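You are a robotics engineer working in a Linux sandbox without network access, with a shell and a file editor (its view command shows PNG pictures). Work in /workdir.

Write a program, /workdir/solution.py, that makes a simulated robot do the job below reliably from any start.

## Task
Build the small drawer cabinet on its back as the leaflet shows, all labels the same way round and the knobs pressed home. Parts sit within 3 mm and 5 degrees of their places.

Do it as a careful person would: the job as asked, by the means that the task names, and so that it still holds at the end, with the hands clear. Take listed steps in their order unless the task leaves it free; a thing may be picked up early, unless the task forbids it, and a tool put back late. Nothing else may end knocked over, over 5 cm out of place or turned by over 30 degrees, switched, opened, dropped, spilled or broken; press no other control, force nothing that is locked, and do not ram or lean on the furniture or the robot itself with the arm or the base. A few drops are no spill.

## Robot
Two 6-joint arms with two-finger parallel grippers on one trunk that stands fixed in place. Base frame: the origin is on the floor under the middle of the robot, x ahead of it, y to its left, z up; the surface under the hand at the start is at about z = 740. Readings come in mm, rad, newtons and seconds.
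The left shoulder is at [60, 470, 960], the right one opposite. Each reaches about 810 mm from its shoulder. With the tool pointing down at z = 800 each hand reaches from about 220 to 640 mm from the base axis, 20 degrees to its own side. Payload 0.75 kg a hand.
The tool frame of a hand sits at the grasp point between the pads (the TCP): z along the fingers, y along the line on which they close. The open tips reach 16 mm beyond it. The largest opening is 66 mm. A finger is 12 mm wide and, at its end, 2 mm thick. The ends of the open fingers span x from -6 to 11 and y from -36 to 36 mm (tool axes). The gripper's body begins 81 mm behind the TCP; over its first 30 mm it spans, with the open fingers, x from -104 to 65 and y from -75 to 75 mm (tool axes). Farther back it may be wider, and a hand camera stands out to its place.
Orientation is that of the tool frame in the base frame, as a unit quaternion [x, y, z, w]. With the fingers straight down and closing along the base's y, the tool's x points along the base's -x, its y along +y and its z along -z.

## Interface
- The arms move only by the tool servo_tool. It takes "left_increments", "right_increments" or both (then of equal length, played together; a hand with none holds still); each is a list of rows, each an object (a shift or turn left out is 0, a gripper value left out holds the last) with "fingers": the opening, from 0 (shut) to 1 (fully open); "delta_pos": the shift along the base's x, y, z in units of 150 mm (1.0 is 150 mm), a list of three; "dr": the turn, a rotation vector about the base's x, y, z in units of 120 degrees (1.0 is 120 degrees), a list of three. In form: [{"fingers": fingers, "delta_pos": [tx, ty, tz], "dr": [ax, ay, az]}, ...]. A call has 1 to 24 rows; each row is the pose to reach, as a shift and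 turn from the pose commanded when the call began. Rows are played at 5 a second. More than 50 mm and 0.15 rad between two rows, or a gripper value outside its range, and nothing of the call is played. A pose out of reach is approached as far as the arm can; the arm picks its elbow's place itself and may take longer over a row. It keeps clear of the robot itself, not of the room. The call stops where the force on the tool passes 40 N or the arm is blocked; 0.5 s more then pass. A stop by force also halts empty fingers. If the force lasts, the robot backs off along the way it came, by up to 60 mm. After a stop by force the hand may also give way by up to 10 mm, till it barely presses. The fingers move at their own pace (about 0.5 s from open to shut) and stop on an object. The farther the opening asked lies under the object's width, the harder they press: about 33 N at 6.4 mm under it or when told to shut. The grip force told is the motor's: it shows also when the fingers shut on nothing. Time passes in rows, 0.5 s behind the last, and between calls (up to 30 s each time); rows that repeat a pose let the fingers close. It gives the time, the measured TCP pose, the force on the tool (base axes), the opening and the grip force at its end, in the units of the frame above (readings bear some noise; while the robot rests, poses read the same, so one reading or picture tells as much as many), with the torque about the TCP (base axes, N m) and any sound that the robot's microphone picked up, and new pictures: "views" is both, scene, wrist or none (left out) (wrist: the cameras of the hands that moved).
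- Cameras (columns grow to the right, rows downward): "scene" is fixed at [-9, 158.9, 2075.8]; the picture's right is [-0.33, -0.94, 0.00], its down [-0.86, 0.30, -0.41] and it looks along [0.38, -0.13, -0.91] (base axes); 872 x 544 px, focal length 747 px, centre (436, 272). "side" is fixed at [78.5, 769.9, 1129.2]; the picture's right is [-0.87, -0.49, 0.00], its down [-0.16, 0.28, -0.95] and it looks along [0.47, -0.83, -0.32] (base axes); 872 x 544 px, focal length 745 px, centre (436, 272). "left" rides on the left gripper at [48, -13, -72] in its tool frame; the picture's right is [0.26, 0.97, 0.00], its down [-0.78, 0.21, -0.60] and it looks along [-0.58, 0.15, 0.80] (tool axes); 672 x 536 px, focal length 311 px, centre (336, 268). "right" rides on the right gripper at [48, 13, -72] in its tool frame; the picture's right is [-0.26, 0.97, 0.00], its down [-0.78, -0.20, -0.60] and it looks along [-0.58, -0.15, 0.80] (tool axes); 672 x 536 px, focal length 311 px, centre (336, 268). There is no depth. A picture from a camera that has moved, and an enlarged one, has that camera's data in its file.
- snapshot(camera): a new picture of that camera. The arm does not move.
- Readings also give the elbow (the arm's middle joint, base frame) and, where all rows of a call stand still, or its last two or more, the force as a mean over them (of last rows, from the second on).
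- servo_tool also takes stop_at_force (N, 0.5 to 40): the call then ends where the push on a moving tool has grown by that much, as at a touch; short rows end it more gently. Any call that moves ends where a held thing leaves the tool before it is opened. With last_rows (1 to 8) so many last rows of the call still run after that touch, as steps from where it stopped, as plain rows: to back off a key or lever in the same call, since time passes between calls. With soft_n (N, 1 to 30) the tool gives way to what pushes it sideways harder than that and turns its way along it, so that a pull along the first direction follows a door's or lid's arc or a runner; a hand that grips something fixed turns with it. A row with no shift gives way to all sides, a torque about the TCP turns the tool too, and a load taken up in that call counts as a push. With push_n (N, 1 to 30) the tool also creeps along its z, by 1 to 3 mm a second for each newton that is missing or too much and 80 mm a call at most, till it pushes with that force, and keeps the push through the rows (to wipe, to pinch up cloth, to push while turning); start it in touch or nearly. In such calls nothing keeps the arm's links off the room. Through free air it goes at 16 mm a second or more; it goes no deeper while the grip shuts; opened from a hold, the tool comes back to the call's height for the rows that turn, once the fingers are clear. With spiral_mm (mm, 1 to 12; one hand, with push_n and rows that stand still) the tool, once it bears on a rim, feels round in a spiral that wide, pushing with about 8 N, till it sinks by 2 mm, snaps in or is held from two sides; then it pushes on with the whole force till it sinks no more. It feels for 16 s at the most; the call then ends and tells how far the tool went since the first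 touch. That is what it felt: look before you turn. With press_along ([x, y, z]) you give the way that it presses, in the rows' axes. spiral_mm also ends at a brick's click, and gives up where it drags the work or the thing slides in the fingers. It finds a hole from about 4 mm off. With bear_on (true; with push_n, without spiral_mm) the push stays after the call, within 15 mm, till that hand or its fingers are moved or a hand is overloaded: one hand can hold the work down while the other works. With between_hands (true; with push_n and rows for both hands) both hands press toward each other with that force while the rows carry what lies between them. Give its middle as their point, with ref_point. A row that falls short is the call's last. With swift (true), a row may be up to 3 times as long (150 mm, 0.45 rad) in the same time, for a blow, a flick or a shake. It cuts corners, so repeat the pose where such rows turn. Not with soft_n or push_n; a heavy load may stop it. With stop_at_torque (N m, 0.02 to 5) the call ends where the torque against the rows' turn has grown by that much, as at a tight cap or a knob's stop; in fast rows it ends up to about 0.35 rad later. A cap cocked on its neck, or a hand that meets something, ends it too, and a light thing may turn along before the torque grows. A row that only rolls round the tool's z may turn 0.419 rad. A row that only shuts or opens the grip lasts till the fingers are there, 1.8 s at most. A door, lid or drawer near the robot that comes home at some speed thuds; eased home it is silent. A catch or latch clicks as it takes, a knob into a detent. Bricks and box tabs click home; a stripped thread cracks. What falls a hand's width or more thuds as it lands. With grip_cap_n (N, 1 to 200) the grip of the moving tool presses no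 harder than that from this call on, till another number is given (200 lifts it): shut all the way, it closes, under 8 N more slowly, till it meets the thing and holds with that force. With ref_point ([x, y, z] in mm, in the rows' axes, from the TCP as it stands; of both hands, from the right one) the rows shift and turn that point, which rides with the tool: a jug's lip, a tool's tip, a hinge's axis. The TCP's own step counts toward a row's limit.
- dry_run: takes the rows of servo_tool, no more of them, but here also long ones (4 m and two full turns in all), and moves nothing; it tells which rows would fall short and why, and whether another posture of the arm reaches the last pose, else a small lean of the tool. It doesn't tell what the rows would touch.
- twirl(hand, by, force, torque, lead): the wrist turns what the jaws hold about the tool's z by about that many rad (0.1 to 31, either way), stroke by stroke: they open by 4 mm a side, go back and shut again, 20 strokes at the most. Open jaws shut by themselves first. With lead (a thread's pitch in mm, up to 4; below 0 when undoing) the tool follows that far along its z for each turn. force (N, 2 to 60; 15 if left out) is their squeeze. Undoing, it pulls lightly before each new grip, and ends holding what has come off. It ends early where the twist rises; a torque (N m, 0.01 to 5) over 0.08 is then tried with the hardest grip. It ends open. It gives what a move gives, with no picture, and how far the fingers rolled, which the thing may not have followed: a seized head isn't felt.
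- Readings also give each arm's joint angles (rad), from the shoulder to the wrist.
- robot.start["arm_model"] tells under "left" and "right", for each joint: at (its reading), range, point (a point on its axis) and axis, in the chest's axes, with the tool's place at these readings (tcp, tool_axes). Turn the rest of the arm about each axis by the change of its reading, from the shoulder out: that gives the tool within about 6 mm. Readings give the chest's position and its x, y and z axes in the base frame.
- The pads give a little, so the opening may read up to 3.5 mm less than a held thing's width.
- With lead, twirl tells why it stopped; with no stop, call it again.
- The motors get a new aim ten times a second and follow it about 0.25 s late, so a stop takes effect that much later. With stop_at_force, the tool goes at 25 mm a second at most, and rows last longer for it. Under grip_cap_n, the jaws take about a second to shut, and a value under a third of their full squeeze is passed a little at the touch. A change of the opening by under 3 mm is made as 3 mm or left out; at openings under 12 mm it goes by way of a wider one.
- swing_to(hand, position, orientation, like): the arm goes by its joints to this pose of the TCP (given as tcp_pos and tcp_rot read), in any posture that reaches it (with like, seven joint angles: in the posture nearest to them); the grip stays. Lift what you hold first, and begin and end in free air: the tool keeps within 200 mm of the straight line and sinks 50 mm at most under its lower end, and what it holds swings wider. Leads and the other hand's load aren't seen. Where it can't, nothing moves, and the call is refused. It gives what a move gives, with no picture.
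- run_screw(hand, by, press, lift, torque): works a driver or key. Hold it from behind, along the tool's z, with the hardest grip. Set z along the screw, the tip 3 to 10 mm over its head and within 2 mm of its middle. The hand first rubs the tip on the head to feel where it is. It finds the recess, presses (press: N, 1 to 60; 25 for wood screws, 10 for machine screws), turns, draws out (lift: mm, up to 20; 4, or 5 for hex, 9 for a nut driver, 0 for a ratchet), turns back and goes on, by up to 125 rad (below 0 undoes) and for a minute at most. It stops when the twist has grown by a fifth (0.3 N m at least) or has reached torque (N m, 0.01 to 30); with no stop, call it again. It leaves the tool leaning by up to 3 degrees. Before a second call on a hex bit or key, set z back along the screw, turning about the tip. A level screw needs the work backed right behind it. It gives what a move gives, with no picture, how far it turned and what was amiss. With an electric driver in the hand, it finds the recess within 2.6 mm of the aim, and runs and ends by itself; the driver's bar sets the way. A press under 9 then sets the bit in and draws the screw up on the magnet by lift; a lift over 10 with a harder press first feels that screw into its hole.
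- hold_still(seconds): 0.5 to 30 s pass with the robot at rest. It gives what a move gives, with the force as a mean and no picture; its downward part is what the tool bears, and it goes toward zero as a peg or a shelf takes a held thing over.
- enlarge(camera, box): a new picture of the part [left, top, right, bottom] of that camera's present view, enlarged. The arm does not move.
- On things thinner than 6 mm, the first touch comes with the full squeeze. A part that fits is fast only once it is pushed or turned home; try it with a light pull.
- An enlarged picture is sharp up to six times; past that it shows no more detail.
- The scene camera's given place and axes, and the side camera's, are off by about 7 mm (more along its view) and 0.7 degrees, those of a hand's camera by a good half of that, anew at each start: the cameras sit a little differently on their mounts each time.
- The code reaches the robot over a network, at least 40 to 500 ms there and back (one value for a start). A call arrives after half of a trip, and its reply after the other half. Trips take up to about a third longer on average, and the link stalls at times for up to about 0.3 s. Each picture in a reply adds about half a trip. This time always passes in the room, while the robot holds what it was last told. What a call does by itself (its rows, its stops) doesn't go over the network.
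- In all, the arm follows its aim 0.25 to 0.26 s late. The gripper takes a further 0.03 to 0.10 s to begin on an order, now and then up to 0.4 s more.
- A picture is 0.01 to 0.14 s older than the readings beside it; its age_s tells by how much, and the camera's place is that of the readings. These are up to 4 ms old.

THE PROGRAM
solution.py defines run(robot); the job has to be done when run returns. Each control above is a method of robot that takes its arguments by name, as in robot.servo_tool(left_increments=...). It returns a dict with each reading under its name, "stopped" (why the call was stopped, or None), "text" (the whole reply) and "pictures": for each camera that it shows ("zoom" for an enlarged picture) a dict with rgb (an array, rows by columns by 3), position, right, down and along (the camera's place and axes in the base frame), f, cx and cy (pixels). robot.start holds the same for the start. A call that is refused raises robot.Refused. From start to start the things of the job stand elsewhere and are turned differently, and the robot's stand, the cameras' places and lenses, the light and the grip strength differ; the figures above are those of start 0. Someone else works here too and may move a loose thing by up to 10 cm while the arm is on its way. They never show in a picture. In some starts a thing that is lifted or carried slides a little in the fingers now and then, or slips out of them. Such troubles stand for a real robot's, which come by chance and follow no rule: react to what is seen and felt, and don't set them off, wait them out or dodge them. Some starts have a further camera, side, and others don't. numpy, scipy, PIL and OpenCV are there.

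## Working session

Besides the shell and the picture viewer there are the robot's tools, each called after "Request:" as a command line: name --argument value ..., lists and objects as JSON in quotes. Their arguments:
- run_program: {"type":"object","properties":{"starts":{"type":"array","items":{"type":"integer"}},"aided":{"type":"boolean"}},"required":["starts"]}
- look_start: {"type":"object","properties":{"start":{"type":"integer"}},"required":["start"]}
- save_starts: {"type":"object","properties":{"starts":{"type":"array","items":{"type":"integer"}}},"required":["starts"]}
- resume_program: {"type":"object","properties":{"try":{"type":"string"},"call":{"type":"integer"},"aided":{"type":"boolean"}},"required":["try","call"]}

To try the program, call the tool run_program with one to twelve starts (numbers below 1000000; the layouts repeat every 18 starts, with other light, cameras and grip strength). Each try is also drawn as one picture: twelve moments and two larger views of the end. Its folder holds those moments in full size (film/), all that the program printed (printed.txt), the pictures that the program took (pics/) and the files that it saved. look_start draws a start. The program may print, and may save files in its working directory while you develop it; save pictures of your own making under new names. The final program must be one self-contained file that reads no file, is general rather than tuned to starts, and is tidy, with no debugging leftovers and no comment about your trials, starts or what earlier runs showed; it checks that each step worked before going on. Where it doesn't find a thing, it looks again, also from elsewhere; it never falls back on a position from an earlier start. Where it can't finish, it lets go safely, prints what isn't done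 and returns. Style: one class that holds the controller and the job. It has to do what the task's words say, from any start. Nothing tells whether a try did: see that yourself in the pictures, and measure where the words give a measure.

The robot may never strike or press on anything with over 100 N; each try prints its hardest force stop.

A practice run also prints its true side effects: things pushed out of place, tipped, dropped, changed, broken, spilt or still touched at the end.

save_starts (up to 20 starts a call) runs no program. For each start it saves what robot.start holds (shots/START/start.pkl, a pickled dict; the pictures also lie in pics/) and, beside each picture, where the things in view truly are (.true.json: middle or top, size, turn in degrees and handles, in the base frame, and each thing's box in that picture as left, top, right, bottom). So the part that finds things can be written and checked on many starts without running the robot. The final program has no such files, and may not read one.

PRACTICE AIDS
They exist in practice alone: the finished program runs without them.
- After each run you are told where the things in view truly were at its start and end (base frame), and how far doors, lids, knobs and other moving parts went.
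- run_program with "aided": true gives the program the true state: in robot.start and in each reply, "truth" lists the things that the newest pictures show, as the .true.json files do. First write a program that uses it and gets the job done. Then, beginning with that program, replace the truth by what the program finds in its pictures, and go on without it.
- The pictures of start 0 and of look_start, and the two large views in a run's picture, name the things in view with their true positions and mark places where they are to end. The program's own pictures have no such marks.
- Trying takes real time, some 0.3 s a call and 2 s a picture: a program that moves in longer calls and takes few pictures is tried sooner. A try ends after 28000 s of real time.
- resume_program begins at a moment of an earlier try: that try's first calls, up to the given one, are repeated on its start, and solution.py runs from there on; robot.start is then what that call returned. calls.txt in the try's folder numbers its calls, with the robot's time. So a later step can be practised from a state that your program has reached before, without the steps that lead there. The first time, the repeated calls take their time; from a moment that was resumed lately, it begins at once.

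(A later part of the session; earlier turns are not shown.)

```bash
cd /workdir && cat p/b_kit.py
```

```text
# ---------------------------------------------------------------------------- the kit
# A part's frame has its origin in the middle of its underside and x along its length.

TABLE = 740.0
BOARD_TOP, GROOVE_FLOOR, CARCASS_TOP = 12.0, 4.0, 100.0
GROOVE_X, HOUSINGS = 95.5, (-81.0, -27.0, 27.0, 81.0)
RACK_FLOOR, RACK_SLOTS = 8.0, 36.0 * np.arange(-3, 4)
TRAY_TOP, TRAY_HOLES = 12.0, np.array([(-128, y, 12.0) for y in range(-100, 101, 50)])
# A knob from its peg's tip upward, in round slices: bottom, top, radius.
KNOB_SLICES = np.array([(0, 6, 3.6), (6, 7.3, 6.4), (7.3, 13, 5.1), (13, 15, 7.2), (15, 22.3, 9), (22.3, 24, 8)])
KNOB_PROFILE = np.array([(0, 3.4), (0.7, 3.95), (5.99, 3.95), (6, 6.45), (11.4, 5.1), (15.2, 9), (21.4, 9), (23.1, 8), (24, 5.1)])
NO_SIDE = np.zeros(3)


def outline(x0, x1, y0, y1, z, bright=1):
    """The edges of a level rectangle, each with the side on which the picture is brighter."""
    return [((x0, y0, z), (x1, y0, z), bright * Y), ((x0, y1, z), (x1, y1, z), -bright * Y),
            ((x0, y0, z), (x0, y1, z), bright * X), ((x1, y0, z), (x1, y1, z), -bright * X)]


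def posts(xs, ys, z0, z1):
    return [((x, y, z0), (x, y, z1), NO_SIDE) for x in xs for y in ys]


def make_shape(kind, size, edges, solid=None, marks=(), step=3.0):
    """A part's hull, the boxes that hide things, points along its edges, and telling bright-dark pairs."""
    hull = boxes((-size[0] / 2, size[0] / 2, -size[1] / 2, size[1] / 2, 0, size[2]))
    rows = []
    for a, b, bright in edges:
        a, b = np.array(a, float), np.array(b, float)
        count = max(1, int(norm(b - a) / step))
        rows += [(a + (b - a) * (k + 0.5) / count, (b - a) / norm(b - a), bright) for k in range(count)]
    points, along, bright = np.swapaxes(rows, 0, 1)
    return Record(kind=kind, size=np.array(size, float), hull=hull, points=points, along=along, bright=bright,
                  solid=grown(hull if solid is None else boxes(*solid), -0.12),
                  marks=np.array(marks or [(NO_SIDE, NO_SIDE)], float))


def corners(shape, T, scale=1):
    """The corners of a part's hull at these poses; every second one is a top corner."""
    return apply(T @ shape.hull[0], CUBE * scale)


def board_shape():
    edges = outline(-111, 111, -99, 99, BOARD_TOP)
    for x in (-GROOVE_X, GROOVE_X):
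        edges += outline(x - 4.8, x + 4.8, -89.3, 89.3, BOARD_TOP, -1)
    return make_shape("board", (222, 198, BOARD_TOP), edges, step=4.0)


def side_shape():
    """The housings face +y."""
    ends = [-89] + [x + d for x in HOUSINGS for d in (-3.3, 3.3)] + [89]
    front, _, *short = outline(-89, 89, -4.5, 4.5, 96)
    edges = [front] + short + posts((-89, 89), (-4.5, 4.5), 0, 96) + outline(-89, 89, -4.5, 4.5, 0, 0)[:2]
    solid = [(-89, 89, -4.5, 1.5, 0, 96)]
    for x0, x1 in zip(ends[::2], ends[1::2]):
        solid.append((x0, x1, -4.5, 4.5, 0, 96))
        edges.append(((x0, 4.5, 96), (x1, 4.5, 96), -Y))
    for x in HOUSINGS:
        back, _, *cheeks = outline(x - 3.3, x + 3.3, 1.5, 4.5, 96, -1)
        edges += [back] + cheeks + posts((x - 3.3, x + 3.3), (4.5,), 0, 96)
    marks = [((x + s * 5.6, 3, 96), (x + s, 3, 96)) for x in HOUSINGS for s in (-1, 1)]
    return make_shape("side", (178, 9, 96), edges, solid, marks)


def panel_shape(kind, length, slot=None, marks=()):
    a = length / 2
    edges = posts((-a, a), (-3, 3), 0, 88) + outline(-a, a, -3, 3, 0, 0)[:2]
    if slot is None:
        return make_shape(kind, (length, 6, 88), edges + outline(-a, a, -3, 3, 88))
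    edges += posts((-3.3, 3.3), (-3, 3), *slot) + outline(-3.3, 3.3, -3, 3, 44, 0)[:2]
    for x0, x1 in [(-a, -3.3), (3.3, a)] if slot[1] == 88 else [(-a, a)]:
        edges += outline(x0, x1, -3, 3, 88)
    solid = [(-a, -3.3, -3, 3, 0, 88), (3.3, a, -3, 3, 0, 88), (-a, a, -3, 3, 44 - slot[0], 88 - slot[0])]
    return make_shape(kind, (length, 6, 88), edges, solid, marks)


def ring(radius, z, bright, count=12):
    """The edges of a level circle; bright is 1 where its inside is the brighter side."""
    rim = apply(turn(Z, np.arange(count + 1) * 360 / count), X)[:, 0] * radius / np.cos(np.pi / count)
    return [(a + z * Z, b + z * Z, -bright * (a + b)) for a, b in zip(rim, rim[1:])]


def drawer_shape(length):
    """It stands on its back with the coloured front on top; the label lies toward -y, the open side toward +y."""
    a = length / 2
    edges = (outline(-a, a, -23.5, 23.5, 88, 0) + outline(-a, a, -23.5, 23.5, 82, 0) + outline(-a, a, -23.5, 21.5, 0, 0)
             + posts((-a, a), (-23.5, 21.5), 0, 82) + outline(-22, 22, -20.5, -11.5, 88) + ring(4, 88, 0)
             + posts((4 - a, a - 4), (21.5,), 5, 82) + outline(4 - a, a - 4, 0, 21.5, 5, 0)[1:2])
    solid = [(-a, a, -23.5, 23.5, 82, 88), (-a, a, -23.5, -19.5, 0, 88), (-a, a, -23.5, 21.5, 0, 5),
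             (-a, 4 - a, -23.5, 21.5, 0, 88), (a - 4, a, -23.5, 21.5, 0, 88)]
    shape = make_shape("drawer", (length, 47, 88), edges, solid)
    xs, ys, zs = np.linspace(8 - a, a - 8, int(a / 6)), (-15, -5, 5, 15), range(12, 80, 12)
    shape.painted = np.vstack([np.transpose(g) for g in (
        grid(xs, ys[1:], (82, 88)), grid(xs, (-23.5, 23.5), 85), grid((-a, a), ys, 85))])
    shape.bare = np.vstack([np.transpose(g) for g in (
        grid(xs, (-23.5, -19.5), zs), grid(xs, ys, (0, 5)), grid((-a, 4 - a, a - 4, a), ys, zs))])
    return shape


def knob_shape():
    """It stands on the tip of its peg. Its edges depend on the view."""
    solid = [(-r * a, r * a, -r * b, r * b, low, high) for low, high, r in ((0.7, 6, 3.9), (6, 15, 5), (15.2, 21.4, 9))
             for a, b in ((0.92, 0.38), (0.7, 0.7), (0.38, 0.92))]
    return make_shape("knob", (18, 18, 24), ring(9, 20, 0), solid)


def knob_outline(eye):
    """The points of a knob that lie on its outline as seen from this place in its frame."""
    z, angle = grid(np.union1d(KNOB_PROFILE[:, 0], np.arange(0, 24, 0.8)), np.arange(0, 360, 4) + heading(eye))
    outward = apply(turn(Z, angle), X)[:, 0]
    points = outward * np.interp(z, *KNOB_PROFILE.T)[:, None] + z[:, None] * Z
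    rays, steps = (points - eye) / norm(points - eye)[:, None], np.arange(-5, 5.1, 0.25)
    lines = points[:, None] + rays[:, None] * (steps * abs(steps))[:, None]
    grazing = np.nonzero((np.interp(lines[..., 2], *KNOB_PROFILE.T, 0, 0) - norm(lines[..., :2])).max(1) < 0.015)[0]
    some = grazing[np.unique(np.cross(rays[grazing], eye) // 0.6, axis=0, return_index=True)[1]]
    return Record(points=points[some], along=np.cross(Z, outward[some]), bright=0 * outward[some])


BOARD, SIDE = board_shape(), side_shape()
PLAIN = panel_shape("plain panel", 187)
SLOTTED = panel_shape("slotted panel", 187, (44, 88),
                      [((s * 7, y, 88), (s * 1.5, y, 88)) for s in (-1, 1) for y in (-1, 1)])
UPRIGHT = panel_shape("upright", 101, (0, 44),
                      [((s * 45, 0, 88), (s * x, 0, 88)) for s in (-1, 1) for x in (56, 65, 75, 85)])
RACK = make_shape("rack", (200, 250, 30), outline(-100, 100, -125, 125, RACK_FLOOR, 0),
                  [(-100, 100, -125, 125, 0, RACK_FLOOR), (-45, 45, -125, 125, 0, 30)])
TRAY = make_shape("tray", (300, 250, TRAY_TOP), outline(-150, 150, -125, 125, TRAY_TOP, 0), step=5.0)
LEAFLET = make_shape("leaflet", (4, 420, 297), posts((0,), (-210, 210), 0, 297) + outline(0, 1, -210, 210, 0, 0)[2:3])
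DRAWER, WIDE_DRAWER = drawer_shape(87), drawer_shape(181)
FRONT = make_shape("label and hole", (1, 1, 1), outline(-22, 22, -20.2, -11.2, 88.35, 0) + ring(4.27, 88, -1, 40), step=1.0)
KNOB = knob_shape()
KNOB_LYING = shift(z=7.7) @ turn(Y, 73) @ shift(z=-12)
# The drawers as the leaflet places them: name, shape, x and y on the board.
DRAWERS = [("wide", WIDE_DRAWER, 0, -54), ("green", DRAWER, -47, 0), ("blue", DRAWER, 47, 0),
           ("red", DRAWER, -47, 54), ("yellow", DRAWER, 47, 54)]
# Colours, counted from the table's: ranges of log red/green, log blue/green and log green.
TINTS = {"table": [(-0.12, 0.1, -0.13, 0.1, -1.2, 0.6)],
         "wide": [(0.06, 0.23, 0.07, 0.32, -0.4, 9), (0.06, 0.36, 0.02, 0.32, 0.25, 9)],
         "green": [(-9, -0.1, -9, -0.08, -9, 9)],
         "blue": [(-9, 0.1, 0.34, 9, -9, 9)],
         "red": [(0.75, 9, -0.3, 0.3, -9, 9)],
         "yellow": [(0.15, 0.6, -9, -0.34, 0.12, 9), (0.15, 0.7, -9, -0.9, -9, 9)],
         "tray": [(0.3, 0.75, -0.45, 0.02, -1.5, 0.05)],
         "wood": [(0.18, 0.55, -0.35, 0.1, -0.15, 9)],
         "paper": [(0.12, 0.36, -0.03, 0.2, 0.15, 9)]}


# ---------------------------------------------------------------------------- the robot

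JOINTS = [0, 1, 3, 4, 5, 6]
# What each joint lags by (rad): a fixed part, and a part for each mm that the wrist is held out.
SAG = np.array([(0, 3.1, -8, 0, -1, 0), (0, -0.0475, 0, 0, 0, 0)]) * 1e-3
FRICTION = np.array([(2.2, 0, 5.8, 2, 2.4, 2), (0, 0.029, 0, 0, 0, 0)]) * 1e-3
STIFFNESS = np.array([43, 265, 227, 10, 37, 10]) * 1e3  # N mm for each rad of lag
OFFSET_SPREAD = (0.015, 0.012, 0.012, 0.04, 0.025, 0.045)  # how far the joints may be off their readings, rad
TIP, FULL_OPENING = 16.0, 66.0
PALM = boxes((-19, 21, -76, 76, -96, -70), (-36, 34, -76, 76, -99, -93), (-39, 26, -23, 23, -132, -86),
             (-114, -39, -23, 23, -139, -92), (20, 68, -28, 28, -95, -68), (-36, 36, -36, 36, -215, -130))
# A finger in slices: x0, x1, how far its inner and outer faces stand from the opening, z0, z1.
FINGER = np.array([(-3.5, 9.5, 0, 4.5, 10, 16), (-7, 12, 0.5, 7.5, 4, 10), (-10, 14, 1, 11, -4, 4),
                   (-13, 18, 2, 16, -14, -4), (-19, 23, 3, 21, -28, -14), (-26, 31, 4, 27, -70, -28)])
ROBOT_BODY = boxes((-200, 180, -640, 640, 700, 835), (-60, 150, 380, 560, 835, 910),
                   (-60, 150, -560, -380, 835, 910), (-200, 60, -120, 120, 835, 1700))
WALL = boxes((-400, 1000, -800, -605, 700, 1700))  # the table's right end stands at a wall


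def fingertip_shape():
    """The outline of the fully open fingertips, as a hand's camera sees it."""
    edges = []
    for mirror in (1, 1, 1), (1, -1, 1):
        a, b, c, d, e = np.array([(11.5, 42.85, 0), (8.26, 36, 16.1), (8.26, 32.8, 16.1), (-1.2, 32.8, 16.1),
                                  (-7.16, 34.45, 0)]) * mirror
        edges += [(a, b, X), (c, d, -Y * mirror), (d, e, -Y * mirror)]
    return make_shape("fingertips", (1, 1, 1), edges, step=1.0)


FINGERTIPS = fingertip_shape()
PINCH, APPROACH, RETREAT = 12.0, 55.0, 40.0  # how far beyond the TCP the fingers pinch, and how far back a grip begins and ends


def pinches(xs, leans, height, width, opening, near=30, tolerance=1.5, sink=0.0, cant=0):
    """Tool poses that close across a part's y from above and lean along its length.

    The hand settles within the tolerance when it is near, and then goes lower than the pose by the sink.
    It comes canted crosswise by so many degrees; the part then tips into line as the fingers shut.
    """
    x, lean, half_turn = grid(xs, leans, (0, 180))
    poses = shift(x, 0, height) @ turn(Y, lean) @ turn(Z, half_turn) @ turn(X, 180) @ shift(-3.5, 0, -PINCH)
    return Record(poses=poses, width=width, opening=opening, near=near, tolerance=tolerance, sink=sink,
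                  cant=shift(z=height) @ turn(X, cant) @ shift(z=-height), cost=(x / 70) ** 2 + (lean / 55) ** 2 + abs(cant) / 6,
                  few=(x * lean >= 0) & np.isin(abs(x), (0, max(xs))) & (lean % 10 == 0))


def reframed(grips, *frames):
    """The same grips in each of these frames."""
    poses = np.reshape(frames, (-1, 1, 4, 4)) @ grips.poses
    return Record(**{**vars(grips), "poses": poses.reshape(-1, 4, 4), "cost": np.tile(grips.cost, len(poses))})


def chosen(grips, some):
    return Record(**{**vars(grips), "poses": grips.poses[some], "cost": grips.cost[some]})


BOARD_GRIPS = reframed(pinches(range(-70, 71, 10), (-25, -15, 0, 15, 25), BOARD_TOP - 0.5, 10.7, 17.5, 12, 0.7),
                       flat(-105.2, 0, 0, 90), flat(105.2, 0, 0, 90))
STANDING_KNOB_GRIPS = reframed(pinches([0], (-30, -15, 0, 15, 30), 19, 18, 32, tolerance=0.7),
                               turn(Z, np.arange(0, 180, 30)))
LYING_KNOB_GRIPS = pinches([0], (-27, -35, -43), 19.5, 18, 30, tolerance=0.7, sink=1.0)
# A lying knob is carried across its head, or end to end.
KNOB_CARRYING_GRIPS = [
    reframed(pinches([0], range(-30, 31, 15), -0.5, 18, 28, tolerance=0.7, sink=2.0), shift(z=19) @ turn(Y, -73)),
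    reframed(pinches([0], range(-30, 31, 10), 7.5, 24, 36, tolerance=0.7, sink=4.5), inv(KNOB_LYING) @ turn(Z, 90))]


def drawer_carrying_grips(shape):
    """Across the front or the back, and through the open side round an end wall."""
    a, wall = shape.size[0] / 2, pose(np.column_stack([Z, X, Y]), 44 * Z)
    return [reframed(pinches((10 - a, 0, a - 10), range(-60, 61, 10), 85, 47, 64), np.eye(4), shift(z=88) @ turn(Y, 180)),
            reframed(pinches((-20, -10, 0), range(-60, 61, 10), 14, 4, 22), shift(2 - a) @ wall, shift(a - 2) @ wall),
            *(pinches((20 - a, 0, a - 20), range(-30, 31, 15), 79, 47, 65, cant=cant) for cant in (-14, 14))]


# ---------------------------------------------------------------------------- the leaflet's steps
# The fits are tighter than the arms are exact. So a part goes in with one bottom corner first, is pressed
# lightly against the walls at that corner, and only then is set straight.

def leaning(corner, steps):
    """Poses of a part, counted from its place, that lead with one bottom corner.

    A step holds how far the part dips toward that corner lengthwise and crosswise (degrees), the corner's
    shift outward, lengthwise and crosswise, and upward (mm), and its push outward and downward (N).
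    The crosswise dip turns about the height given with the corner.
    """
    (sx, sy), (pitch, roll, x, y, z) = np.sign(corner[:2]), np.transpose(steps)[:5]
    end, flank = shift(corner[0]), shift(0, *corner[1:])
    return shift(sx * x, sy * y, z) @ flank @ turn(X, -sy * roll) @ inv(flank) @ end @ turn(Y, sx * pitch) @ inv(end)


def askew(signs, steps):
    """Poses of a panel, counted from its place, from the crosswise shifts of both ends, and lengthwise and up."""
    (sx, sy), (a, b, x, z) = signs, np.transpose(steps)
    return flat(sx * x, sy * (a + b) / 2, z, sx * sy * np.degrees(np.arcsin((a - b) / PLAIN.size[0])))


def corner_place(name, shape, grips, homes, steps, corner=None, signs=((1, 1), (1, -1), (-1, 1), (-1, -1)), costs=0.0):
    leads = np.c_[signs, np.ones(len(signs))] * (corner or shape.size * (0.5, 0.5, 0))
    ways = [Record(home=home, corner=lead, poses=home @ leaning(lead, steps)) for home in homes for lead in leads]
    return Record(name=name, shape=shape, grips=grips, ways=ways, costs=costs, steps=np.array(steps))


def side_place(sign):
    steps = [(4, 14, -5, -4, 20, 0, 0, 0), (4, 14, -5, -4, 4, 0, 0, 0), (4, 14, 0, 0, 3, 0.6, 0.6, 0.3),
             (4, 0, 0, 0, 0, 0.7, 0.4, 0.3), (0, 0, 0, 0, -1, 0.5, 0, 0.7), (0, 0, 0, 0, -1, 0, 0, 1.2)]
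    return corner_place("side", SIDE, pinches(range(-40, 41, 10), range(-45, 46, 5), 82, 9, 24),
                        [flat(sign * GROOVE_X, 0, GROOVE_FLOOR, sign * 90)], steps)


def panel_place(shape, y):
    """A panel goes down askew between the sides, then swings straight so that its ends latch into the housings."""
    ahead = 3 if abs(y) > 50 else 20
    steps = [(ahead, ahead - 64, 0, 100), (ahead, ahead - 64, 0, 74), (3, -42, 3, 74), (-1, -42, 3, 74), (0, -8, 0, 74),
             (0, 5, 0, 74), (0, -5, 0, 74), (5, 0, 0, 74), (-5, 0, 0, 74), (0, 0, 0, 74), (0, 0, 0, -1.5)]
    homes = [(flat(0, y, BOARD_TOP, angle), np.sign(y) * sign) for angle, sign in ((0, 1), (180, -1))]
    ways = [Record(home=home, poses=home @ askew((end, sign), steps)) for home, sign in homes for end in (1, -1)]
    xs = [x for x in range(-40, 41, 10) if shape is PLAIN or abs(x) > 15]
    return Record(name=shape.kind, shape=shape, grips=pinches(xs, range(-45, 46, 5), 74, 6, 22), ways=ways, costs=0.0)


def upright_place():
    steps = [(10, 10, -5, -3, 100, 0, 0, 0), (10, 10, -5, -3, 84, 0, 0, 0), (10, 10, -0.2, -3, 84, 0.7, 0, 0),
             (8, 10, -1.2, -3, 76, 0.5, 0, 1), (4, 10, -0.5, -3, 74, 0.3, 0, 1), (0, 10, 0, -3, 66, 0, 0, 0),
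             (0, 10, 0, -3, 50, 0, 0, 0), (0, 10, 0, -3, 43.4, 0, 0, 0), (0, 10, 0, 0, 42.5, 0, 0.8, 1),
             (0, 5, 0, 0, 41, 0, 0.8, 1), (0, 0, 0, 0, 36, 0, 0.3, 1), (0, 0, 0, 0, -1, 0, 0, 0.5)]
    return corner_place("upright", UPRIGHT, pinches(range(-35, 36, 5), range(-45, 46, 5), 74, 6, 22),
                        [flat(0, HOUSINGS[2], BOARD_TOP, angle) for angle in (90, -90)], steps, (50.5, 3, 44))


def drawer_place(colour, shape, x, y):
    """The fingers stay above the carcass: the drawer sinks the last centimetre by itself."""
    dip = np.degrees(np.arcsin(12 / shape.size[0]))
    steps = [(dip, 14, -5, -4, 100, 0, 0, 0), (dip, 14, -5, -4, 82, 0, 0, 0), (dip, 14, 0, -4, 82, 0.7, 0, 0),
             (0, 14, 0, -4, 82, 0.7, 0, 0), (0, 14, 0, 0, 82, 0.2, 0.7, 0), (0, 0, 0, 0, 81, 0, 0.7, 0.3),
             (0, 0, 0, 0, 70, 0, 0.3, 0.5), (0, 0, 0, 0, 11.5, 0, 0.5, 0)]
    return corner_place(colour + " drawer", shape, pinches(range(-20, 21, 10), range(-35, 36, 5), 85, 47, 62),
                        [shift(x, y, BOARD_TOP)], steps, signs=((1, -1), (-1, -1)), costs=(0.5 * (x > 0), 0.5 * (x < 0)))


def knob_place(colour, x, y):
    steps = [(18, 18, -1.3, -1.3, 17, 0, 0, 0), (18, 18, -1.3, -1.3, 3.5, 0, 0, 0), (18, 18, -1, -1, 3.5, 0, 0, 1.2),
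             (18, 18, 0, 0, 3, 0.4, 0.4, 1.4), (7, 7, 0, 0, 3, 0.25, 0.25, 1.2), (0, 0, 0, 0, 2, 0, 0, 1.2),
             (0, 0, 0, 0, -1, 0, 0, 1.0)]
    homes = flat(x, y, BOARD_TOP + 82, np.arange(0, 360, 30))
    place = corner_place("knob", KNOB, STANDING_KNOB_GRIPS, homes, steps, (2.5, 2.5, 0))
    place.drawer = colour + " drawer"
    return place


CARCASS = ([side_place(1), side_place(-1)] + [panel_place(PLAIN, HOUSINGS[k]) for k in (0, 3, 1)]
           + [panel_place(SLOTTED, HOUSINGS[2]), upright_place()])
CELLS = [drawer_place(*row) for row in DRAWERS]
HOLES = [knob_place(colour, x, y) for colour, _, x, y in DRAWERS]

# Where the right hand's camera looks for drawers and knobs, first and then further, and where they are sought.
TRAY_SIDE = [(340, -120), (350, -300), (480, -420), (500, -290), (640, -320), (570, -180)]
WHOLE_TABLE = [(340, -480), (620, -480), (450, -150), (330, 0), (560, -40), (680, -230)]
LOOSE_AREA = (230, 780, -590, 120)

# Rounds of an edge fit: search width (px), number of guesses, their spread, shrinking tolerances (px).
FINE = [(4, 1, 0.0, (2, 1.5, 1.5)), (4, 1, 0.0, (1.5, 1.5))]
NEAR = [(12, 40, 0.7, (5, 4, 3, 2, 2))] + FINE
WIDE = [(40, 150, 1.0, (12, 8, 6, 4, 3, 3)), (10, 30, 0.2, (4, 3, 2, 2))] + FINE


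def freedom(mm, rad, up=None, tilt=None):
    """How far a pose may be off: three shifts and three turns in its own axes."""
    tilt = rad if tilt is None else tilt
    return np.array([mm, mm, mm if up is None else up, tilt, tilt, rad], float)


class Setback(Exception):
    """A step did not work out."""
```

```bash
cd /workdir && cat p/c_arm.py
```

```text
class CabinetBuilder:
    """The controller of both arms, and the job."""

    def __init__(self, robot):
        self.robot = robot
        self.random = np.random.default_rng(0)
        self.left, self.right = self.arms = [self.make_arm(name) for name in ("left", "right")]
        self.things = []
        self.room = np.concatenate([ROBOT_BODY, WALL, boxes((180, 1000, -900, 900, 700, TABLE))])
        self.unexplored = boxes((180, 1000, -900, 900, TABLE, TABLE + 125), (580, 1000, -900, 900, TABLE, 1100))
        self.board = self.rack = self.tray = self.table_edge = self.site = None
        self.done, self.snapped = [], False
        self.sightings, self.album = [], []
        self.read(robot.start)
        for arm in self.arms:
            picture = robot.start["pictures"][arm.name]
            arm.aim, arm.sent = arm.q, self.order(arm, arm.q)
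            arm.mount = arm.told_mount = inv(arm.tool.local) @ self.camera_pose(picture)
            arm.lens, arm.frame = self.lens(picture), np.array(picture["rgb"].shape[1::-1])

    # ------------------------------------------------------------------------ frames

    @staticmethod
    def node(local, parent=None, **more):
        return Record(local=local, parent=parent, **more)

    def world(self, node, view=None):
        """The node's pose in the base frame: now, or with the hands where they were in a view."""
        if node.parent is not None:
            return self.world(node.parent, view) @ node.local
        hand = next((arm.name for arm in self.arms if arm.tool is node), None)
        return view.hands[hand] if view and hand else node.local

    def attach(self, node, parent):
        T = self.world(node)
        node.local, node.parent = T if parent is None else inv(self.world(parent)) @ T, parent

    def rides_on(self, node, carrier):
        return node is not None and (node is carrier or self.rides_on(node.parent, carrier))

    def add_thing(self, name, shape, T):
        self.things.append(self.node(T, name=name, shape=shape, moves=0))
        return self.things[-1]

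    def named(self, name):
        return next((t for t in self.things if t.name == name), None)

    # ------------------------------------------------------------------------ kinematics
    # Joint angles q are the true ones: the motors' readings plus the calibrated offsets.

    def make_arm(self, name):
        model, chest = self.robot.start["arm_model"][name], np.array(self.robot.start["chest position"])
        angles, axes, points, limits = (np.array(model[k], float)[JOINTS] for k in ("at", "axis", "point", "range"))
        arm = Record(name=name, axes=axes / norm(axes)[:, None], points=points + chest, limits=limits,
                     offsets=np.zeros(6), base=np.eye(4), tool=self.node(np.eye(4)), held=None, grip=None,
                     sag=np.zeros(6), slack=np.zeros(6), in_step=False, fingers=FULL_OPENING, tips_sighting=None)
        links = self.links(arm, -angles)
        # With all angles at zero the arm stands straight up, every axis along one of the base's.
        arm.zero = links[5] @ pose(np.transpose(model["tool_axes"]), model["tcp"] + chest)
        arm.axes = np.round([L[:3, :3] @ a for L, a in zip(links, arm.axes)])
        arm.points = np.array([apply(L, p)[0] for L, p in zip(links, arm.points)])
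        arm.points[:, 1], arm.points[3:, 0] = arm.points[0, 1], arm.points[2, 0]
        arm.zero = pose(np.round(arm.zero[:3, :3]), (*arm.points[5, :2], arm.zero[2, 3]))
        arm.shoulder = arm.points[1]
        arm.limbs = pose(place=arm.shoulder) @ boxes((-35, 45, -45, 45, 80, 320), (25, 95, -40, 40, 270, 610))
        return arm

    @staticmethod
    def links(arm, q):
        T, links = np.eye(4), []
        for k in range(6):
            axes = spin(q[..., k, None] * arm.axes[k])
            T = T @ pose(axes, arm.points[k] - axes @ arm.points[k])
            links.append(T)
        return links

    def forward(self, arm, q):
        return self.links(arm, q)[5] @ arm.zero

    def inverse(self, arm, T):
        """The angles for a pose, elbow up and wrist bent down."""
        motion = T @ inv(arm.zero)
        upper, fore = arm.points[2] - arm.shoulder, arm.points[4] - arm.points[2]
        wrist = apply(motion, arm.points[4])[..., 0, :] - arm.shoulder
        a, b, lean = norm(upper), norm(fore), np.arctan2(upper[0], upper[2])
        bend = np.arccos(np.clip((norm(wrist) ** 2 - a * a - b * b) / (2 * a * b), -1, 1))
        q = np.zeros(T.shape[:-2] + (6,))
        q[..., 0] = arm.axes[0, 2] * np.arctan2(wrist[..., 1], wrist[..., 0])
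        q[..., 1] = (np.arctan2(norm(wrist[..., :2]), wrist[..., 2]) - lean
                     - np.arctan2(b * np.sin(bend), a + b * np.cos(bend)))
        q[..., 2] = bend + lean - np.arctan2(fore[0], fore[2])
        basis = np.column_stack([arm.axes[3], arm.axes[4], np.cross(arm.axes[3], arm.axes[4])])
        M = basis.T @ (inv(self.links(arm, q)[2]) @ motion)[..., :3, :3] @ basis
        q[..., 3] = np.arctan2(M[..., 1, 0], -M[..., 2, 0])
        q[..., 4] = np.arctan2(np.hypot(M[..., 1, 0], M[..., 2, 0]), M[..., 0, 0])
        q[..., 5] = np.arctan2(M[..., 0, 1], M[..., 0, 2]) * np.sign(arm.axes[3] @ arm.axes[5])
        return q

    def angles(self, arm, T):
        return self.inverse(arm, inv(arm.base) @ T)

    def tool_at(self, arm, q):
        return arm.base @ self.forward(arm, q)

    @staticmethod
    def ease(arm, q):
        """Above 0 where the arm can take up these angles; 1 where it has plenty of room."""
        q = q - arm.offsets
        low, high = arm.limits[:, 0] + 0.07, arm.limits[:, 1] - 0.07
        low[[0, 2, 3, 4]], high[[0, 2, 3]] = (-1.0, 0.52, -2.0, 0.2), (1.9, 2.6, 2.0)
        return np.minimum((np.minimum(q - low, high - q) / (0.3, 0.3, 0.5, 0.3, 0.3, 0.3)).min(-1), 1)

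    def other(self, arm):
        return self.left if arm is self.right else self.right

    # ------------------------------------------------------------------------ keeping clear

    @staticmethod
    def hand_boxes(opening):
        finger = FINGER + np.array([0, 0, 1, 1, 0, 0]) * opening / 2
        return np.concatenate([boxes(*finger, *finger * (1, 1, -1, -1, 1, 1)), PALM])

    def arm_boxes(self, arm, q, opening=None, load=None):
        links = self.links(arm, q)
        hand = self.hand_boxes(arm.opening if opening is None else opening)
        hand = hand if load is None else np.concatenate([hand, load])
        limbs = np.stack([links[1] @ arm.limbs[0], links[3] @ arm.limbs[1]], -3)
        return arm.base @ np.concatenate([(links[5] @ arm.zero)[..., None, :, :] @ hand, limbs], -3)

    def obstacles(self, arm=None, skip=()):
        some = [self.room, self.unexplored]
        some += [self.world(t) @ t.shape.hull for t in self.things
                 if not any(t is s for s in skip) and not (arm and t is arm.held)]
        if arm:
            some.append(self.arm_boxes(self.other(arm), self.other(arm).q))
        return np.concatenate(some)

    @staticmethod
    def load(arm):
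        return arm.held.local @ arm.held.shape.hull if arm.held else None

    def clearance(self, arm, qs):
        return gap(self.arm_boxes(arm, qs, load=self.load(arm)), self.obstacles(arm))

    # ------------------------------------------------------------------------ moving

    def read(self, reply):
        self.snapped |= "snap" in (reply.get("heard") or "")
        for arm in self.arms:
            told = pose(Rotation.from_quat(reply[arm.name + "_tcp_rot"]).as_matrix(), reply[arm.name + "_tcp_pos"])
            arm.q = self.inverse(arm, told) + arm.offsets
            arm.tool.local = self.tool_at(arm, arm.q)
            arm.opening = reply[arm.name + "_opening"]
        return reply

    def order(self, arm, q):
        """What to tell the motors so that they come to these angles, against sag and friction."""
        wrist = apply(self.links(arm, q)[2], arm.points[4])[0] - arm.shoulder
        load = np.array([1, norm(wrist[:2])])
        return q - arm.offsets + arm.sag + load @ SAG + load @ FRICTION * arm.slack

    def resync(self, arm):
        """Rows count from the commanded pose, which a stop changes; a swing sets it anew."""
        sent = self.order(arm, arm.q)
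        T = self.forward(arm, sent)
        try:
            self.read(self.robot.swing_to(hand=arm.name, position=at(T).tolist(),
                                          orientation=Rotation.from_matrix(T[:3, :3]).as_quat().tolist(),
                                          like=np.insert(sent, 2, 0).tolist()))
        except self.robot.Refused:
            return
        arm.sent, arm.aim, arm.in_step = sent, arm.q, True

    def play(self, arm, path, fingers=None, limit=45.0, **options):
        """Runs through these joint angles, leading each joint by its sag and friction, in rows of limited length."""
        rows = [arm.sent]
        for q in path:
            arm.slack = np.clip(arm.slack + (q - arm.aim) / 0.001, -1, 1)
            arm.aim = q
            sent = self.order(arm, q)
            step = untwist(inv(self.forward(arm, rows[-1])) @ self.forward(arm, sent))
            count = int(max(norm(step[:3]) / limit, norm(step[3:]) / 0.135)) + 1
            rows += list(np.linspace(rows[-1], sent, count + 1)[1:])
        rows = rows[1:]
        if fingers is not None:
            arm.fingers = float(np.clip(fingers, 0, FULL_OPENING))
        for chunk in np.array_split(np.array(rows), -(-len(rows) // 24)):
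            origin, poses = self.forward(arm, arm.sent), self.forward(arm, chunk)
            shifts, turns = (at(poses) - at(origin)) / 150, unspin(poses[:, :3, :3] @ origin[:3, :3].T) / np.radians(120)
            increments = [dict(delta_pos=s.tolist(), dr=t.tolist(), fingers=arm.fingers / FULL_OPENING)
                          for s, t in zip(shifts, turns)]
            reply = self.read(self.robot.servo_tool(**{arm.name + "_increments": increments}, **options))
            arm.sent = chunk[-1]
            if reply["stopped"]:
                arm.sent, arm.aim, arm.slack, arm.in_step = arm.q - arm.offsets, arm.q, np.zeros(6), False
                raise Setback(f"the {arm.name} arm was stopped: {reply['stopped']}")
        return reply

    def learn_sag(self, arm):
        """In free air, what the joints lag by beyond the model is further sag."""
        arm.sag = np.clip(arm.sag + 0.6 * (arm.sent - self.order(arm, arm.q)), -0.02, 0.02)
        arm.aim = arm.q

    def joint_steps(self, arm, stations, stride=32.0):
        path = []
        for a, b in zip(stations, stations[1:]):
            poses = self.forward(arm, np.linspace(a, b, 13))
            steps = untwist(inv(poses[:-1]) @ poses[1:])
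            count = int(12 * max(norm(steps[:, :3]).max() / stride, norm(steps[:, 3:]).max() * 280 / stride)) + 1
            path += list(np.linspace(a, b, count + 1)[1:])

    def raised(self, arm, q, height):
        T = self.tool_at(arm, q)
        inward = (arm.shoulder - at(T)) * (1, 1, 0)
        options = self.angles(arm, pose(place=height * (Z + np.outer((0.2, 0.6, 1.2), inward / norm(inward)))) @ T)
        return next((o for o in options if self.ease(arm, o) > 0), q)

    def route(self, arm, goal):
        """A clear way through joint space, or None."""
        ends = self.clearance(arm, np.array([arm.q, goal]))
        for attempt in range(60 if ends[1] > 0 else 0):
            height = (0, 25, 60, 110, 170)[attempt % 5]
            stations = [arm.q, self.raised(arm, arm.q, height), self.raised(arm, goal, height), goal]
            if attempt >= 5:
                via = (stations[1] + stations[2]) / 2 + self.random.normal(size=6) * (0.3, 0.25, 0.3, 0.2, 0.2, 0.5)
                if self.ease(arm, via) <= 0:
                    continue
                stations.insert(2, via)
            stations = stations if height else stations[:1] + stations[2:-2] + stations[-1:]
            dense = self.joint_steps(arm, stations, 12.0)
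            # Little room at either end is put up with only near that end.
            rows = np.maximum(np.arange(len(dense)) - 6, 0)
            need = np.minimum(np.where(rows, max(ends[0], 2) + rows, ends[0]), ends[1] + rows[::-1])
            need = np.minimum(need - 2, 18 if attempt < 40 else 10)
            if (self.clearance(arm, dense) >= need).all():
                return self.joint_steps(arm, stations)
        return None

    def travel(self, arm, goal, path=None):
        """Goes to these joint angles through free air."""
        if not arm.in_step:
            self.resync(arm)
        if path is None:
            self.make_way(arm, goal[None], 40)
            path = self.route(arm, goal)
        if path is None and not self.other(arm).held and self.park(self.other(arm)):
            path = self.route(arm, goal)
        if path is None:
            raise Setback(f"no clear way for the {arm.name} arm")
        path = list(path)
        if arm.held and len(path) > 2:
            path = [(2 * arm.q + path[0]) / 3] + path[:-1] + [(path[-2] + 2 * goal) / 3, goal]
        self.play(arm, path + [goal] * 2)
        self.learn_sag(arm)

    def rest_angles(self, arm):
        return self.angles(arm, flat(300, arm.shoulder[1] * 0.85, 1010, 0) @ turn(Y, 180))

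    def park(self, arm):
        """Takes the arm to its own side, high above the table. Tells whether it had to move."""
        if not arm.in_step:
            self.resync(arm)
        goal = self.rest_angles(arm)
        path = self.route(arm, goal) if abs(goal - arm.q).max() > 0.1 else None
        if path is not None:
            self.play(arm, path)
        return path is not None

    def make_way(self, arm, qs, distance):
        """Parks the other arm if it is empty and nearer than this to where the arm is going."""
        other = self.other(arm)
        if not other.held and gap(self.arm_boxes(arm, qs, load=self.load(arm)), self.arm_boxes(other, other.q)).min() < distance:
            self.park(other)

    def glide(self, arm, *stations, stride=8.0, free=True, **options):
        """Moves the tool along straight lines through these poses. In touch with something, give free=False."""
        poses = [self.tool_at(arm, arm.aim)]
        for T in stations:
            step = untwist(inv(poses[-1]) @ T)
            count = int(max(norm(step[:3]), 120 * norm(step[3:])) / stride) + 1
            poses += list(between(poses[-1], T, np.arange(1, count + 1) / count))
        path = self.angles(arm, np.array(poses[1:] + poses[-1:]))
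        if self.ease(arm, path).min() < min(self.ease(arm, np.array([arm.q, arm.aim])).min() - 0.05, -0.15):
            raise Setback(f"out of the {arm.name} arm's reach")
        self.make_way(arm, path, 15)
        reply = self.play(arm, path, limit=1.3 * max(stride, 2), **options)
        if free:
            self.learn_sag(arm)
        return reply

    def loaded(self, arm, poses, points, forces):
        """What to aim at so that the soft arm, held at these poses, presses with these forces at these points."""
        q = self.angles(arm, poses)
        torques = [(L[..., :3, :3] @ axis * np.cross(points - apply(L, point)[..., 0, :], forces)).sum(-1)
                   for L, axis, point in zip(arm.base @ np.array(self.links(arm, q)), arm.axes, arm.points)]
        return self.tool_at(arm, q + np.stack(torques, -1) / STIFFNESS)

    def settle(self, arm, T, points=np.zeros((1, 3)), tolerance=0.8, height=1.5):
        """In free air, corrects the tool's pose until these points of its frame are where T puts them."""
        for k in range(6):
            error = apply(arm.tool.local, points) - apply(T, points)
            if norm(error[:, :2]).max() < tolerance + 0.1 * k and abs(error[:, 2]).max() < height:
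                return
            if k > 1 and norm(error).max() > 4:
                arm.sag = np.zeros(6)
                raise Setback(f"something is in the {arm.name} hand's way")
            self.glide(arm, T)

    def set_fingers(self, arm, opening, **options):
        return self.play(arm, [arm.aim] * 3, fingers=opening, **options)
```

```bash
cd /workdir && cat p/d_see.py
```

```text
    # ------------------------------------------------------------------------ pictures

    @staticmethod
    def camera_pose(picture):
        axes = np.column_stack([picture["right"], picture["down"], picture["along"]])
        return pose(spin(unspin(axes)), picture["position"])

    @staticmethod
    def lens(picture):
        return np.array([[picture["f"], 0, picture["cx"] - 0.5], [0, picture["f"], picture["cy"] - 0.5], [0, 0, 1]])

    @staticmethod
    def project(lens, camera, points):
        rays = apply(inv(camera), points) @ lens.T
        return rays[..., :2] / np.maximum(rays[..., 2:], 1.0)

    def shoot(self, arm, points=None):
        """A view from the arm's camera, enlarged around these points if any are given."""
        share = 1.0
        if points is not None:
            pixels = np.clip(self.project(arm.lens, arm.tool.local @ arm.mount, points), 0, arm.frame)
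            share = max(((np.ptp(pixels, axis=0) + 30) / arm.frame).max(), 0.25)
        if share < 0.85:
            size = arm.frame * share
            corner = np.clip((pixels.min(0) + pixels.max(0) - size) / 2, 0, arm.frame - size)
            box = np.r_[corner, corner + size].astype(int).tolist()
            picture = self.robot.enlarge(camera=arm.name, box=box)["pictures"]["zoom"]
        else:
            picture = self.robot.snapshot(camera=arm.name)["pictures"][arm.name]
        told = self.inverse(arm, self.camera_pose(picture) @ inv(arm.told_mount))
        arm.q = told + arm.offsets
        arm.tool.local = self.tool_at(arm, arm.q)
        lens = self.lens(picture)
        zoom = lens[0, 0] / arm.lens[0, 0]
        rgb = np.asarray(picture["rgb"], np.uint8)
        arms = [np.delete(self.arm_boxes(arm, arm.q), -4, 0), self.arm_boxes(self.other(arm), self.other(arm).q)]
        return self.node(arm.tool.local @ arm.mount, arm=arm, rgb=rgb, lens=lens, zoom=zoom, told=told,
                         hands={a.name: a.tool.local for a in self.arms},
                         smooth=cv2.GaussianBlur(rgb.astype(np.float32), (0, 0), 0.7),
                         screens=grown(np.concatenate(arms), 1.0))

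    def look(self, arm, points, azimuths=range(0, 360, 30), elevations=(55, 70, 85), distances=(220, 280),
             cost=None, share=0.8):
        """Takes the hand's camera to where it sees most of these points, and returns its view."""
        centre = (points.min(0) + points.max(0)) / 2
        azimuth, elevation, distance, roll = grid(azimuths, elevations, distances, range(0, 360, 20))
        cameras = (flat(*centre, azimuth) @ turn(Y, 90 - elevation) @ shift(z=distance)
                   @ turn(X, 180) @ turn(Z, roll) @ turn(X, -19))
        qs = self.angles(arm, cameras @ inv(arm.mount))
        pixels = self.project(arm.lens, cameras, points)
        framed = ((pixels > 12) & (pixels < arm.frame - 12)).all(-1)
        costs = (abs(qs - arm.q) * (1, 1, 1, 0.5, 0.5, 0.25)).sum(1) if cost is None else cost(qs, cameras)
        costs = costs + 3 * (1 - framed.mean(1)) - 0.5 * self.ease(arm, qs)
        options = np.nonzero((self.ease(arm, qs) > 0.05) & (framed.mean(1) >= share))[0]
        options = options[np.argsort(costs[options])][:1500]
        solid = [self.world(t) @ t.shape.solid for t in self.things]
        solid.append(self.arm_boxes(self.other(arm), self.other(arm).q))
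        ranked = []
        for some in np.array_split(options, len(options) // 50 + 1):
            if len(ranked) >= 25 or not len(some):
                break
            for k in some[self.clearance(arm, qs[some]) > 20]:
                screens = np.concatenate(solid + [np.delete(self.arm_boxes(arm, qs[k]), -4, 0)])
                seen = (framed[k] & ~hidden(at(cameras[k]), points, screens)).mean()
                if seen >= share:
                    ranked.append((costs[k] - 3 * seen, k))
        for _, k in sorted(ranked)[:3]:
            path = self.route(arm, qs[k])
            if path is not None:
                self.travel(arm, qs[k], path)
                return self.shoot(arm)
        return None

    # ------------------------------------------------------------------------ fitting edges

    def edge_samples(self, view, thing, screens, width):
        """Searches the picture across each visible bit of the thing's edges."""
        camera, shape, T = self.world(view), thing.shape, self.world(thing, view)
        shape = knob_outline(at(inv(T) @ camera)) if shape is KNOB else shape
        points = apply(T, shape.points)
        pixels = self.project(view.lens, camera, points)
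        keep = np.nonzero(((pixels > 3) & (pixels < np.array(view.rgb.shape[1::-1]) - 4)).all(1))[0]
        keep = keep[~hidden(at(camera), points[keep], screens)]
        if not len(keep):
            return None
        points, pixels = points[keep], pixels[keep]
        along, bright = (self.project(view.lens, camera, points + 0.1 * d[keep] @ T[:3, :3].T) - pixels
                         for d in (shape.along, shape.bright))
        along /= norm(along)[:, None] + 1e-12
        across = along[:, ::-1] * (1, -1)
        sign = np.sign((bright * across).sum(1))[:, None]
        steps = np.arange(-width - 1, width + 2)
        profile = 0
        for aside in (-1.5, 0, 1.5):
            line = (pixels[:, None] + steps[:, None] * across[:, None] + aside * along[:, None]).astype(np.float32)
            profile = profile + cv2.remap(view.smooth, line, None, cv2.INTER_LINEAR, borderMode=cv2.BORDER_REPLICATE)
        slope = (profile[:, 2:] - profile[:, :-2]) / 6
        slope = np.where(sign != 0, np.maximum(slope.mean(2) * sign, 0), np.sqrt((slope ** 2).mean(2)))
        before, after = np.roll(slope, 1, 1), np.roll(slope, -1, 1)
        peak = (slope >= before) & (slope > after) & (slope > 2.5)
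        peak[:, [0, -1]] = False
        place = steps[1:-1] + peak * 0.5 * (before - after) / np.minimum(before - 2 * slope + after, -1e-6)
        index = np.arange(2 * width + 1)
        lower = np.maximum.accumulate(np.where(peak, index, -999), 1)
        upper = np.minimum.accumulate(np.where(peak, index, 999)[:, ::-1], 1)[:, ::-1]
        nearest = np.clip(np.where(index - lower <= upper - index, lower, upper), 0, 2 * width)
        local = apply(inv(camera), points)
        pull = np.c_[across, -(across * local[:, :2]).sum(1) / local[:, 2]] * view.lens[0, 0] / local[:, 2:]
        return Record(view=view, thing=thing, index=keep, points=points, pull=pull @ camera[:3, :3].T,
                      place=np.take_along_axis(place, nearest, 1),
                      weight=np.take_along_axis(peak * slope / (slope + 10), nearest, 1))

    def fit(self, views, things, free, rounds=NEAR, hiding=None):
        """Moves the free nodes, given with their freedoms, until the things' edges match the views.

        Leaves in each thing the share of its visible edges that match, and returns the information matrix.
        """
        priors = [node.local for node, _ in free]
        sigma = np.concatenate([s for _, s in free])
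        stiffness = np.diag(sigma ** -2.0)
        everything = {id(t): t for t in [*(self.things if hiding is None else hiding), *things]}.values()
        for thing in things:
            thing.match, thing.shown = 0.0, 0
        for width, guesses, spread, tolerances in rounds:
            found = []
            for view in views:
                screens = np.concatenate([self.world(t, view) @ t.shape.solid for t in everything] + [view.screens])
                found += [s for s in (self.edge_samples(view, t, screens, width) for t in things) if s]
            if not found:
                return stiffness
            J = np.vstack([np.hstack([
                (self.rides_on(s.thing, node) - self.rides_on(s.view, node))
                * np.hstack([s.pull @ T[:3, :3], np.cross(s.points - at(T), s.pull) @ T[:3, :3]])
                for node, T in ((n, self.world(n, s.view)) for n, _ in free)]) for s in found])
            place, weight = np.vstack([s.place for s in found]), np.vstack([s.weight for s in found])
            prior = np.concatenate([untwist(inv(node.local) @ p) for (node, _), p in zip(free, priors)])
            x = self.random.normal(size=(guesses, len(sigma))) * sigma * spread * (np.arange(guesses) > 0)[:, None]
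            for tolerance in tolerances + (None,):
                moved = x @ J.T
                cell = np.arange(len(J)), np.clip(np.rint(moved).astype(int) + width, 0, 2 * width)
                miss, strength = place[cell] - moved, weight[cell]
                if tolerance:
                    w = strength * np.maximum(0, 1 - (miss / tolerance) ** 2) ** 2 / (tolerance ** 2 / 4 + 0.25)
                    information = np.array([(J.T * row) @ J for row in w]) + stiffness
                    x = x + np.linalg.solve(information, ((w * miss) @ J + (prior - x) @ stiffness)[..., None])[..., 0]
            agreement = strength * np.maximum(0, 1 - (miss / tolerances[-1]) ** 2)
            best = (agreement.sum(1) - 0.5 * (((x - prior) / sigma) ** 2).sum(1)).argmax()
            for (node, _), six in zip(free, x[best].reshape(-1, 6)):
                node.local = node.local @ twist(six)
        owners = np.concatenate([[id(s.thing)] * len(s.points) for s in found])
        for thing in things:
            hits = agreement[best][owners == id(thing)] > 0.1
            thing.match, thing.shown = hits.sum() / max(len(hits), 1), len(hits)
        return information[best]

    # ------------------------------------------------------------------------ searching

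    def veiled(self, view, image, screens):
        """The image with what these boxes cover marked as unknown."""
        height, width = image.shape[:2]
        v, u = grid(np.arange(0, height, 4) + 1.5, np.arange(0, width, 4) + 1.5)
        camera = self.world(view)
        far = apply(camera, 900 * np.c_[u, v, np.ones(len(u))] @ np.linalg.inv(view.lens).T)
        mask = hidden(at(camera), far, screens).reshape(-(-height // 4), -1).repeat(4, 0).repeat(4, 1)
        mask = cv2.dilate(mask[:height, :width].astype(np.uint8), np.ones((5, 5), np.uint8))
        return np.where(mask, np.nan, image).astype(np.float32)

    def brightness(self, view, blur):
        red = cv2.GaussianBlur(view.smooth[..., 0], (0, 0), blur * view.zoom)
        return self.veiled(view, 2.5 * np.log(red + 10), view.screens)

    @staticmethod
    def hues(view):
        red, green, blue = np.log(np.moveaxis(view.smooth, -1, 0) + 5)
        return np.dstack([red - green, blue - green, green])

    def tinted(self, views, name, things=(), blur=1.0):
        """For each view, where it shows this colour (0 to 1). What the robot or these things cover is unknown."""
        images = []
        for view in views:
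            hues = self.hues(view) - view.arm.table_hue
            inside = [(np.minimum(hues - bounds[::2], bounds[1::2] - hues) / (0.06, 0.06, 0.15)).min(-1)
                      for bounds in np.array(TINTS[name], np.float32)]
            image = cv2.GaussianBlur(np.clip(np.max(inside, 0) + 0.5, 0, 1), (0, 0), blur)
            covers = [self.world(t, view) @ t.shape.hull for t in things]
            images.append(self.veiled(view, image, np.concatenate([view.screens] + covers)))
        return images

    def share(self, views, images, points):
        """For each point, the images' mean value, drawn toward zero where few views show it."""
        values = np.array([self.lookup(v, image, pose(place=points), np.zeros(3)[None])[:, 0] for v, image in zip(views, images)])
        return np.nansum(values, 0) / (np.isfinite(values).sum(0) + 0.5)

    def lookup(self, view, image, poses, points):
        """The image's values where the points of each pose appear."""
        cameras = (view.lens @ (inv(self.world(view)) @ poses)[:, :3]).astype(np.float32)
        rays = (cameras.reshape(-1, 4) @ np.c_[points, np.ones(len(points))].T.astype(np.float32))
        rays = rays.reshape(len(poses), 3, -1)
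        depth = np.maximum(rays[:, 2], 1)
        return cv2.remap(image, rays[:, 0] / depth, rays[:, 1] / depth, cv2.INTER_NEAREST, borderValue=np.nan)

    def contrast(self, views, images, poses, pairs):
        """For each pose, how much brighter the first point of each pair is than the second (-1 to 1)."""
        total = np.zeros(len(poses))
        for view, image in zip(views, images):
            for k in range(0, len(poses), 8000):
                values = self.lookup(view, image, poses[k:k + 8000], pairs.reshape(-1, 3))
                total[k:k + 8000] += np.nansum(np.clip(values[:, ::2] - values[:, 1::2], -1, 1), 1)
        return total / len(pairs) / len(views)

    def climb(self, score, T, sigma, rounds=7, count=200):
        """Improves a pose by random steps that shrink."""
        for k in range(rounds):
            steps = self.random.normal(size=(count, 6)) * sigma * 0.7 ** k
            steps[0] = 0
            values = score(T @ twist(steps))
            T = T @ twist(steps[values.argmax()])
        return T, values.max()

    def peaks(self, score, poses, sigma, wanted, **options):
        """The best few distinct poses, improved, with their scores, best first."""
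        values, found = score(poses), []
        for _ in range(wanted):
            best = poses[values.argmax()]
            values[(norm(at(poses) - at(best)) < 25) & (norm((poses - best)[:, :3, 0]) < 0.4)] = -np.inf
            found.append(self.climb(score, best, sigma, **options))
        return sorted(found, key=lambda f: -f[1])
```

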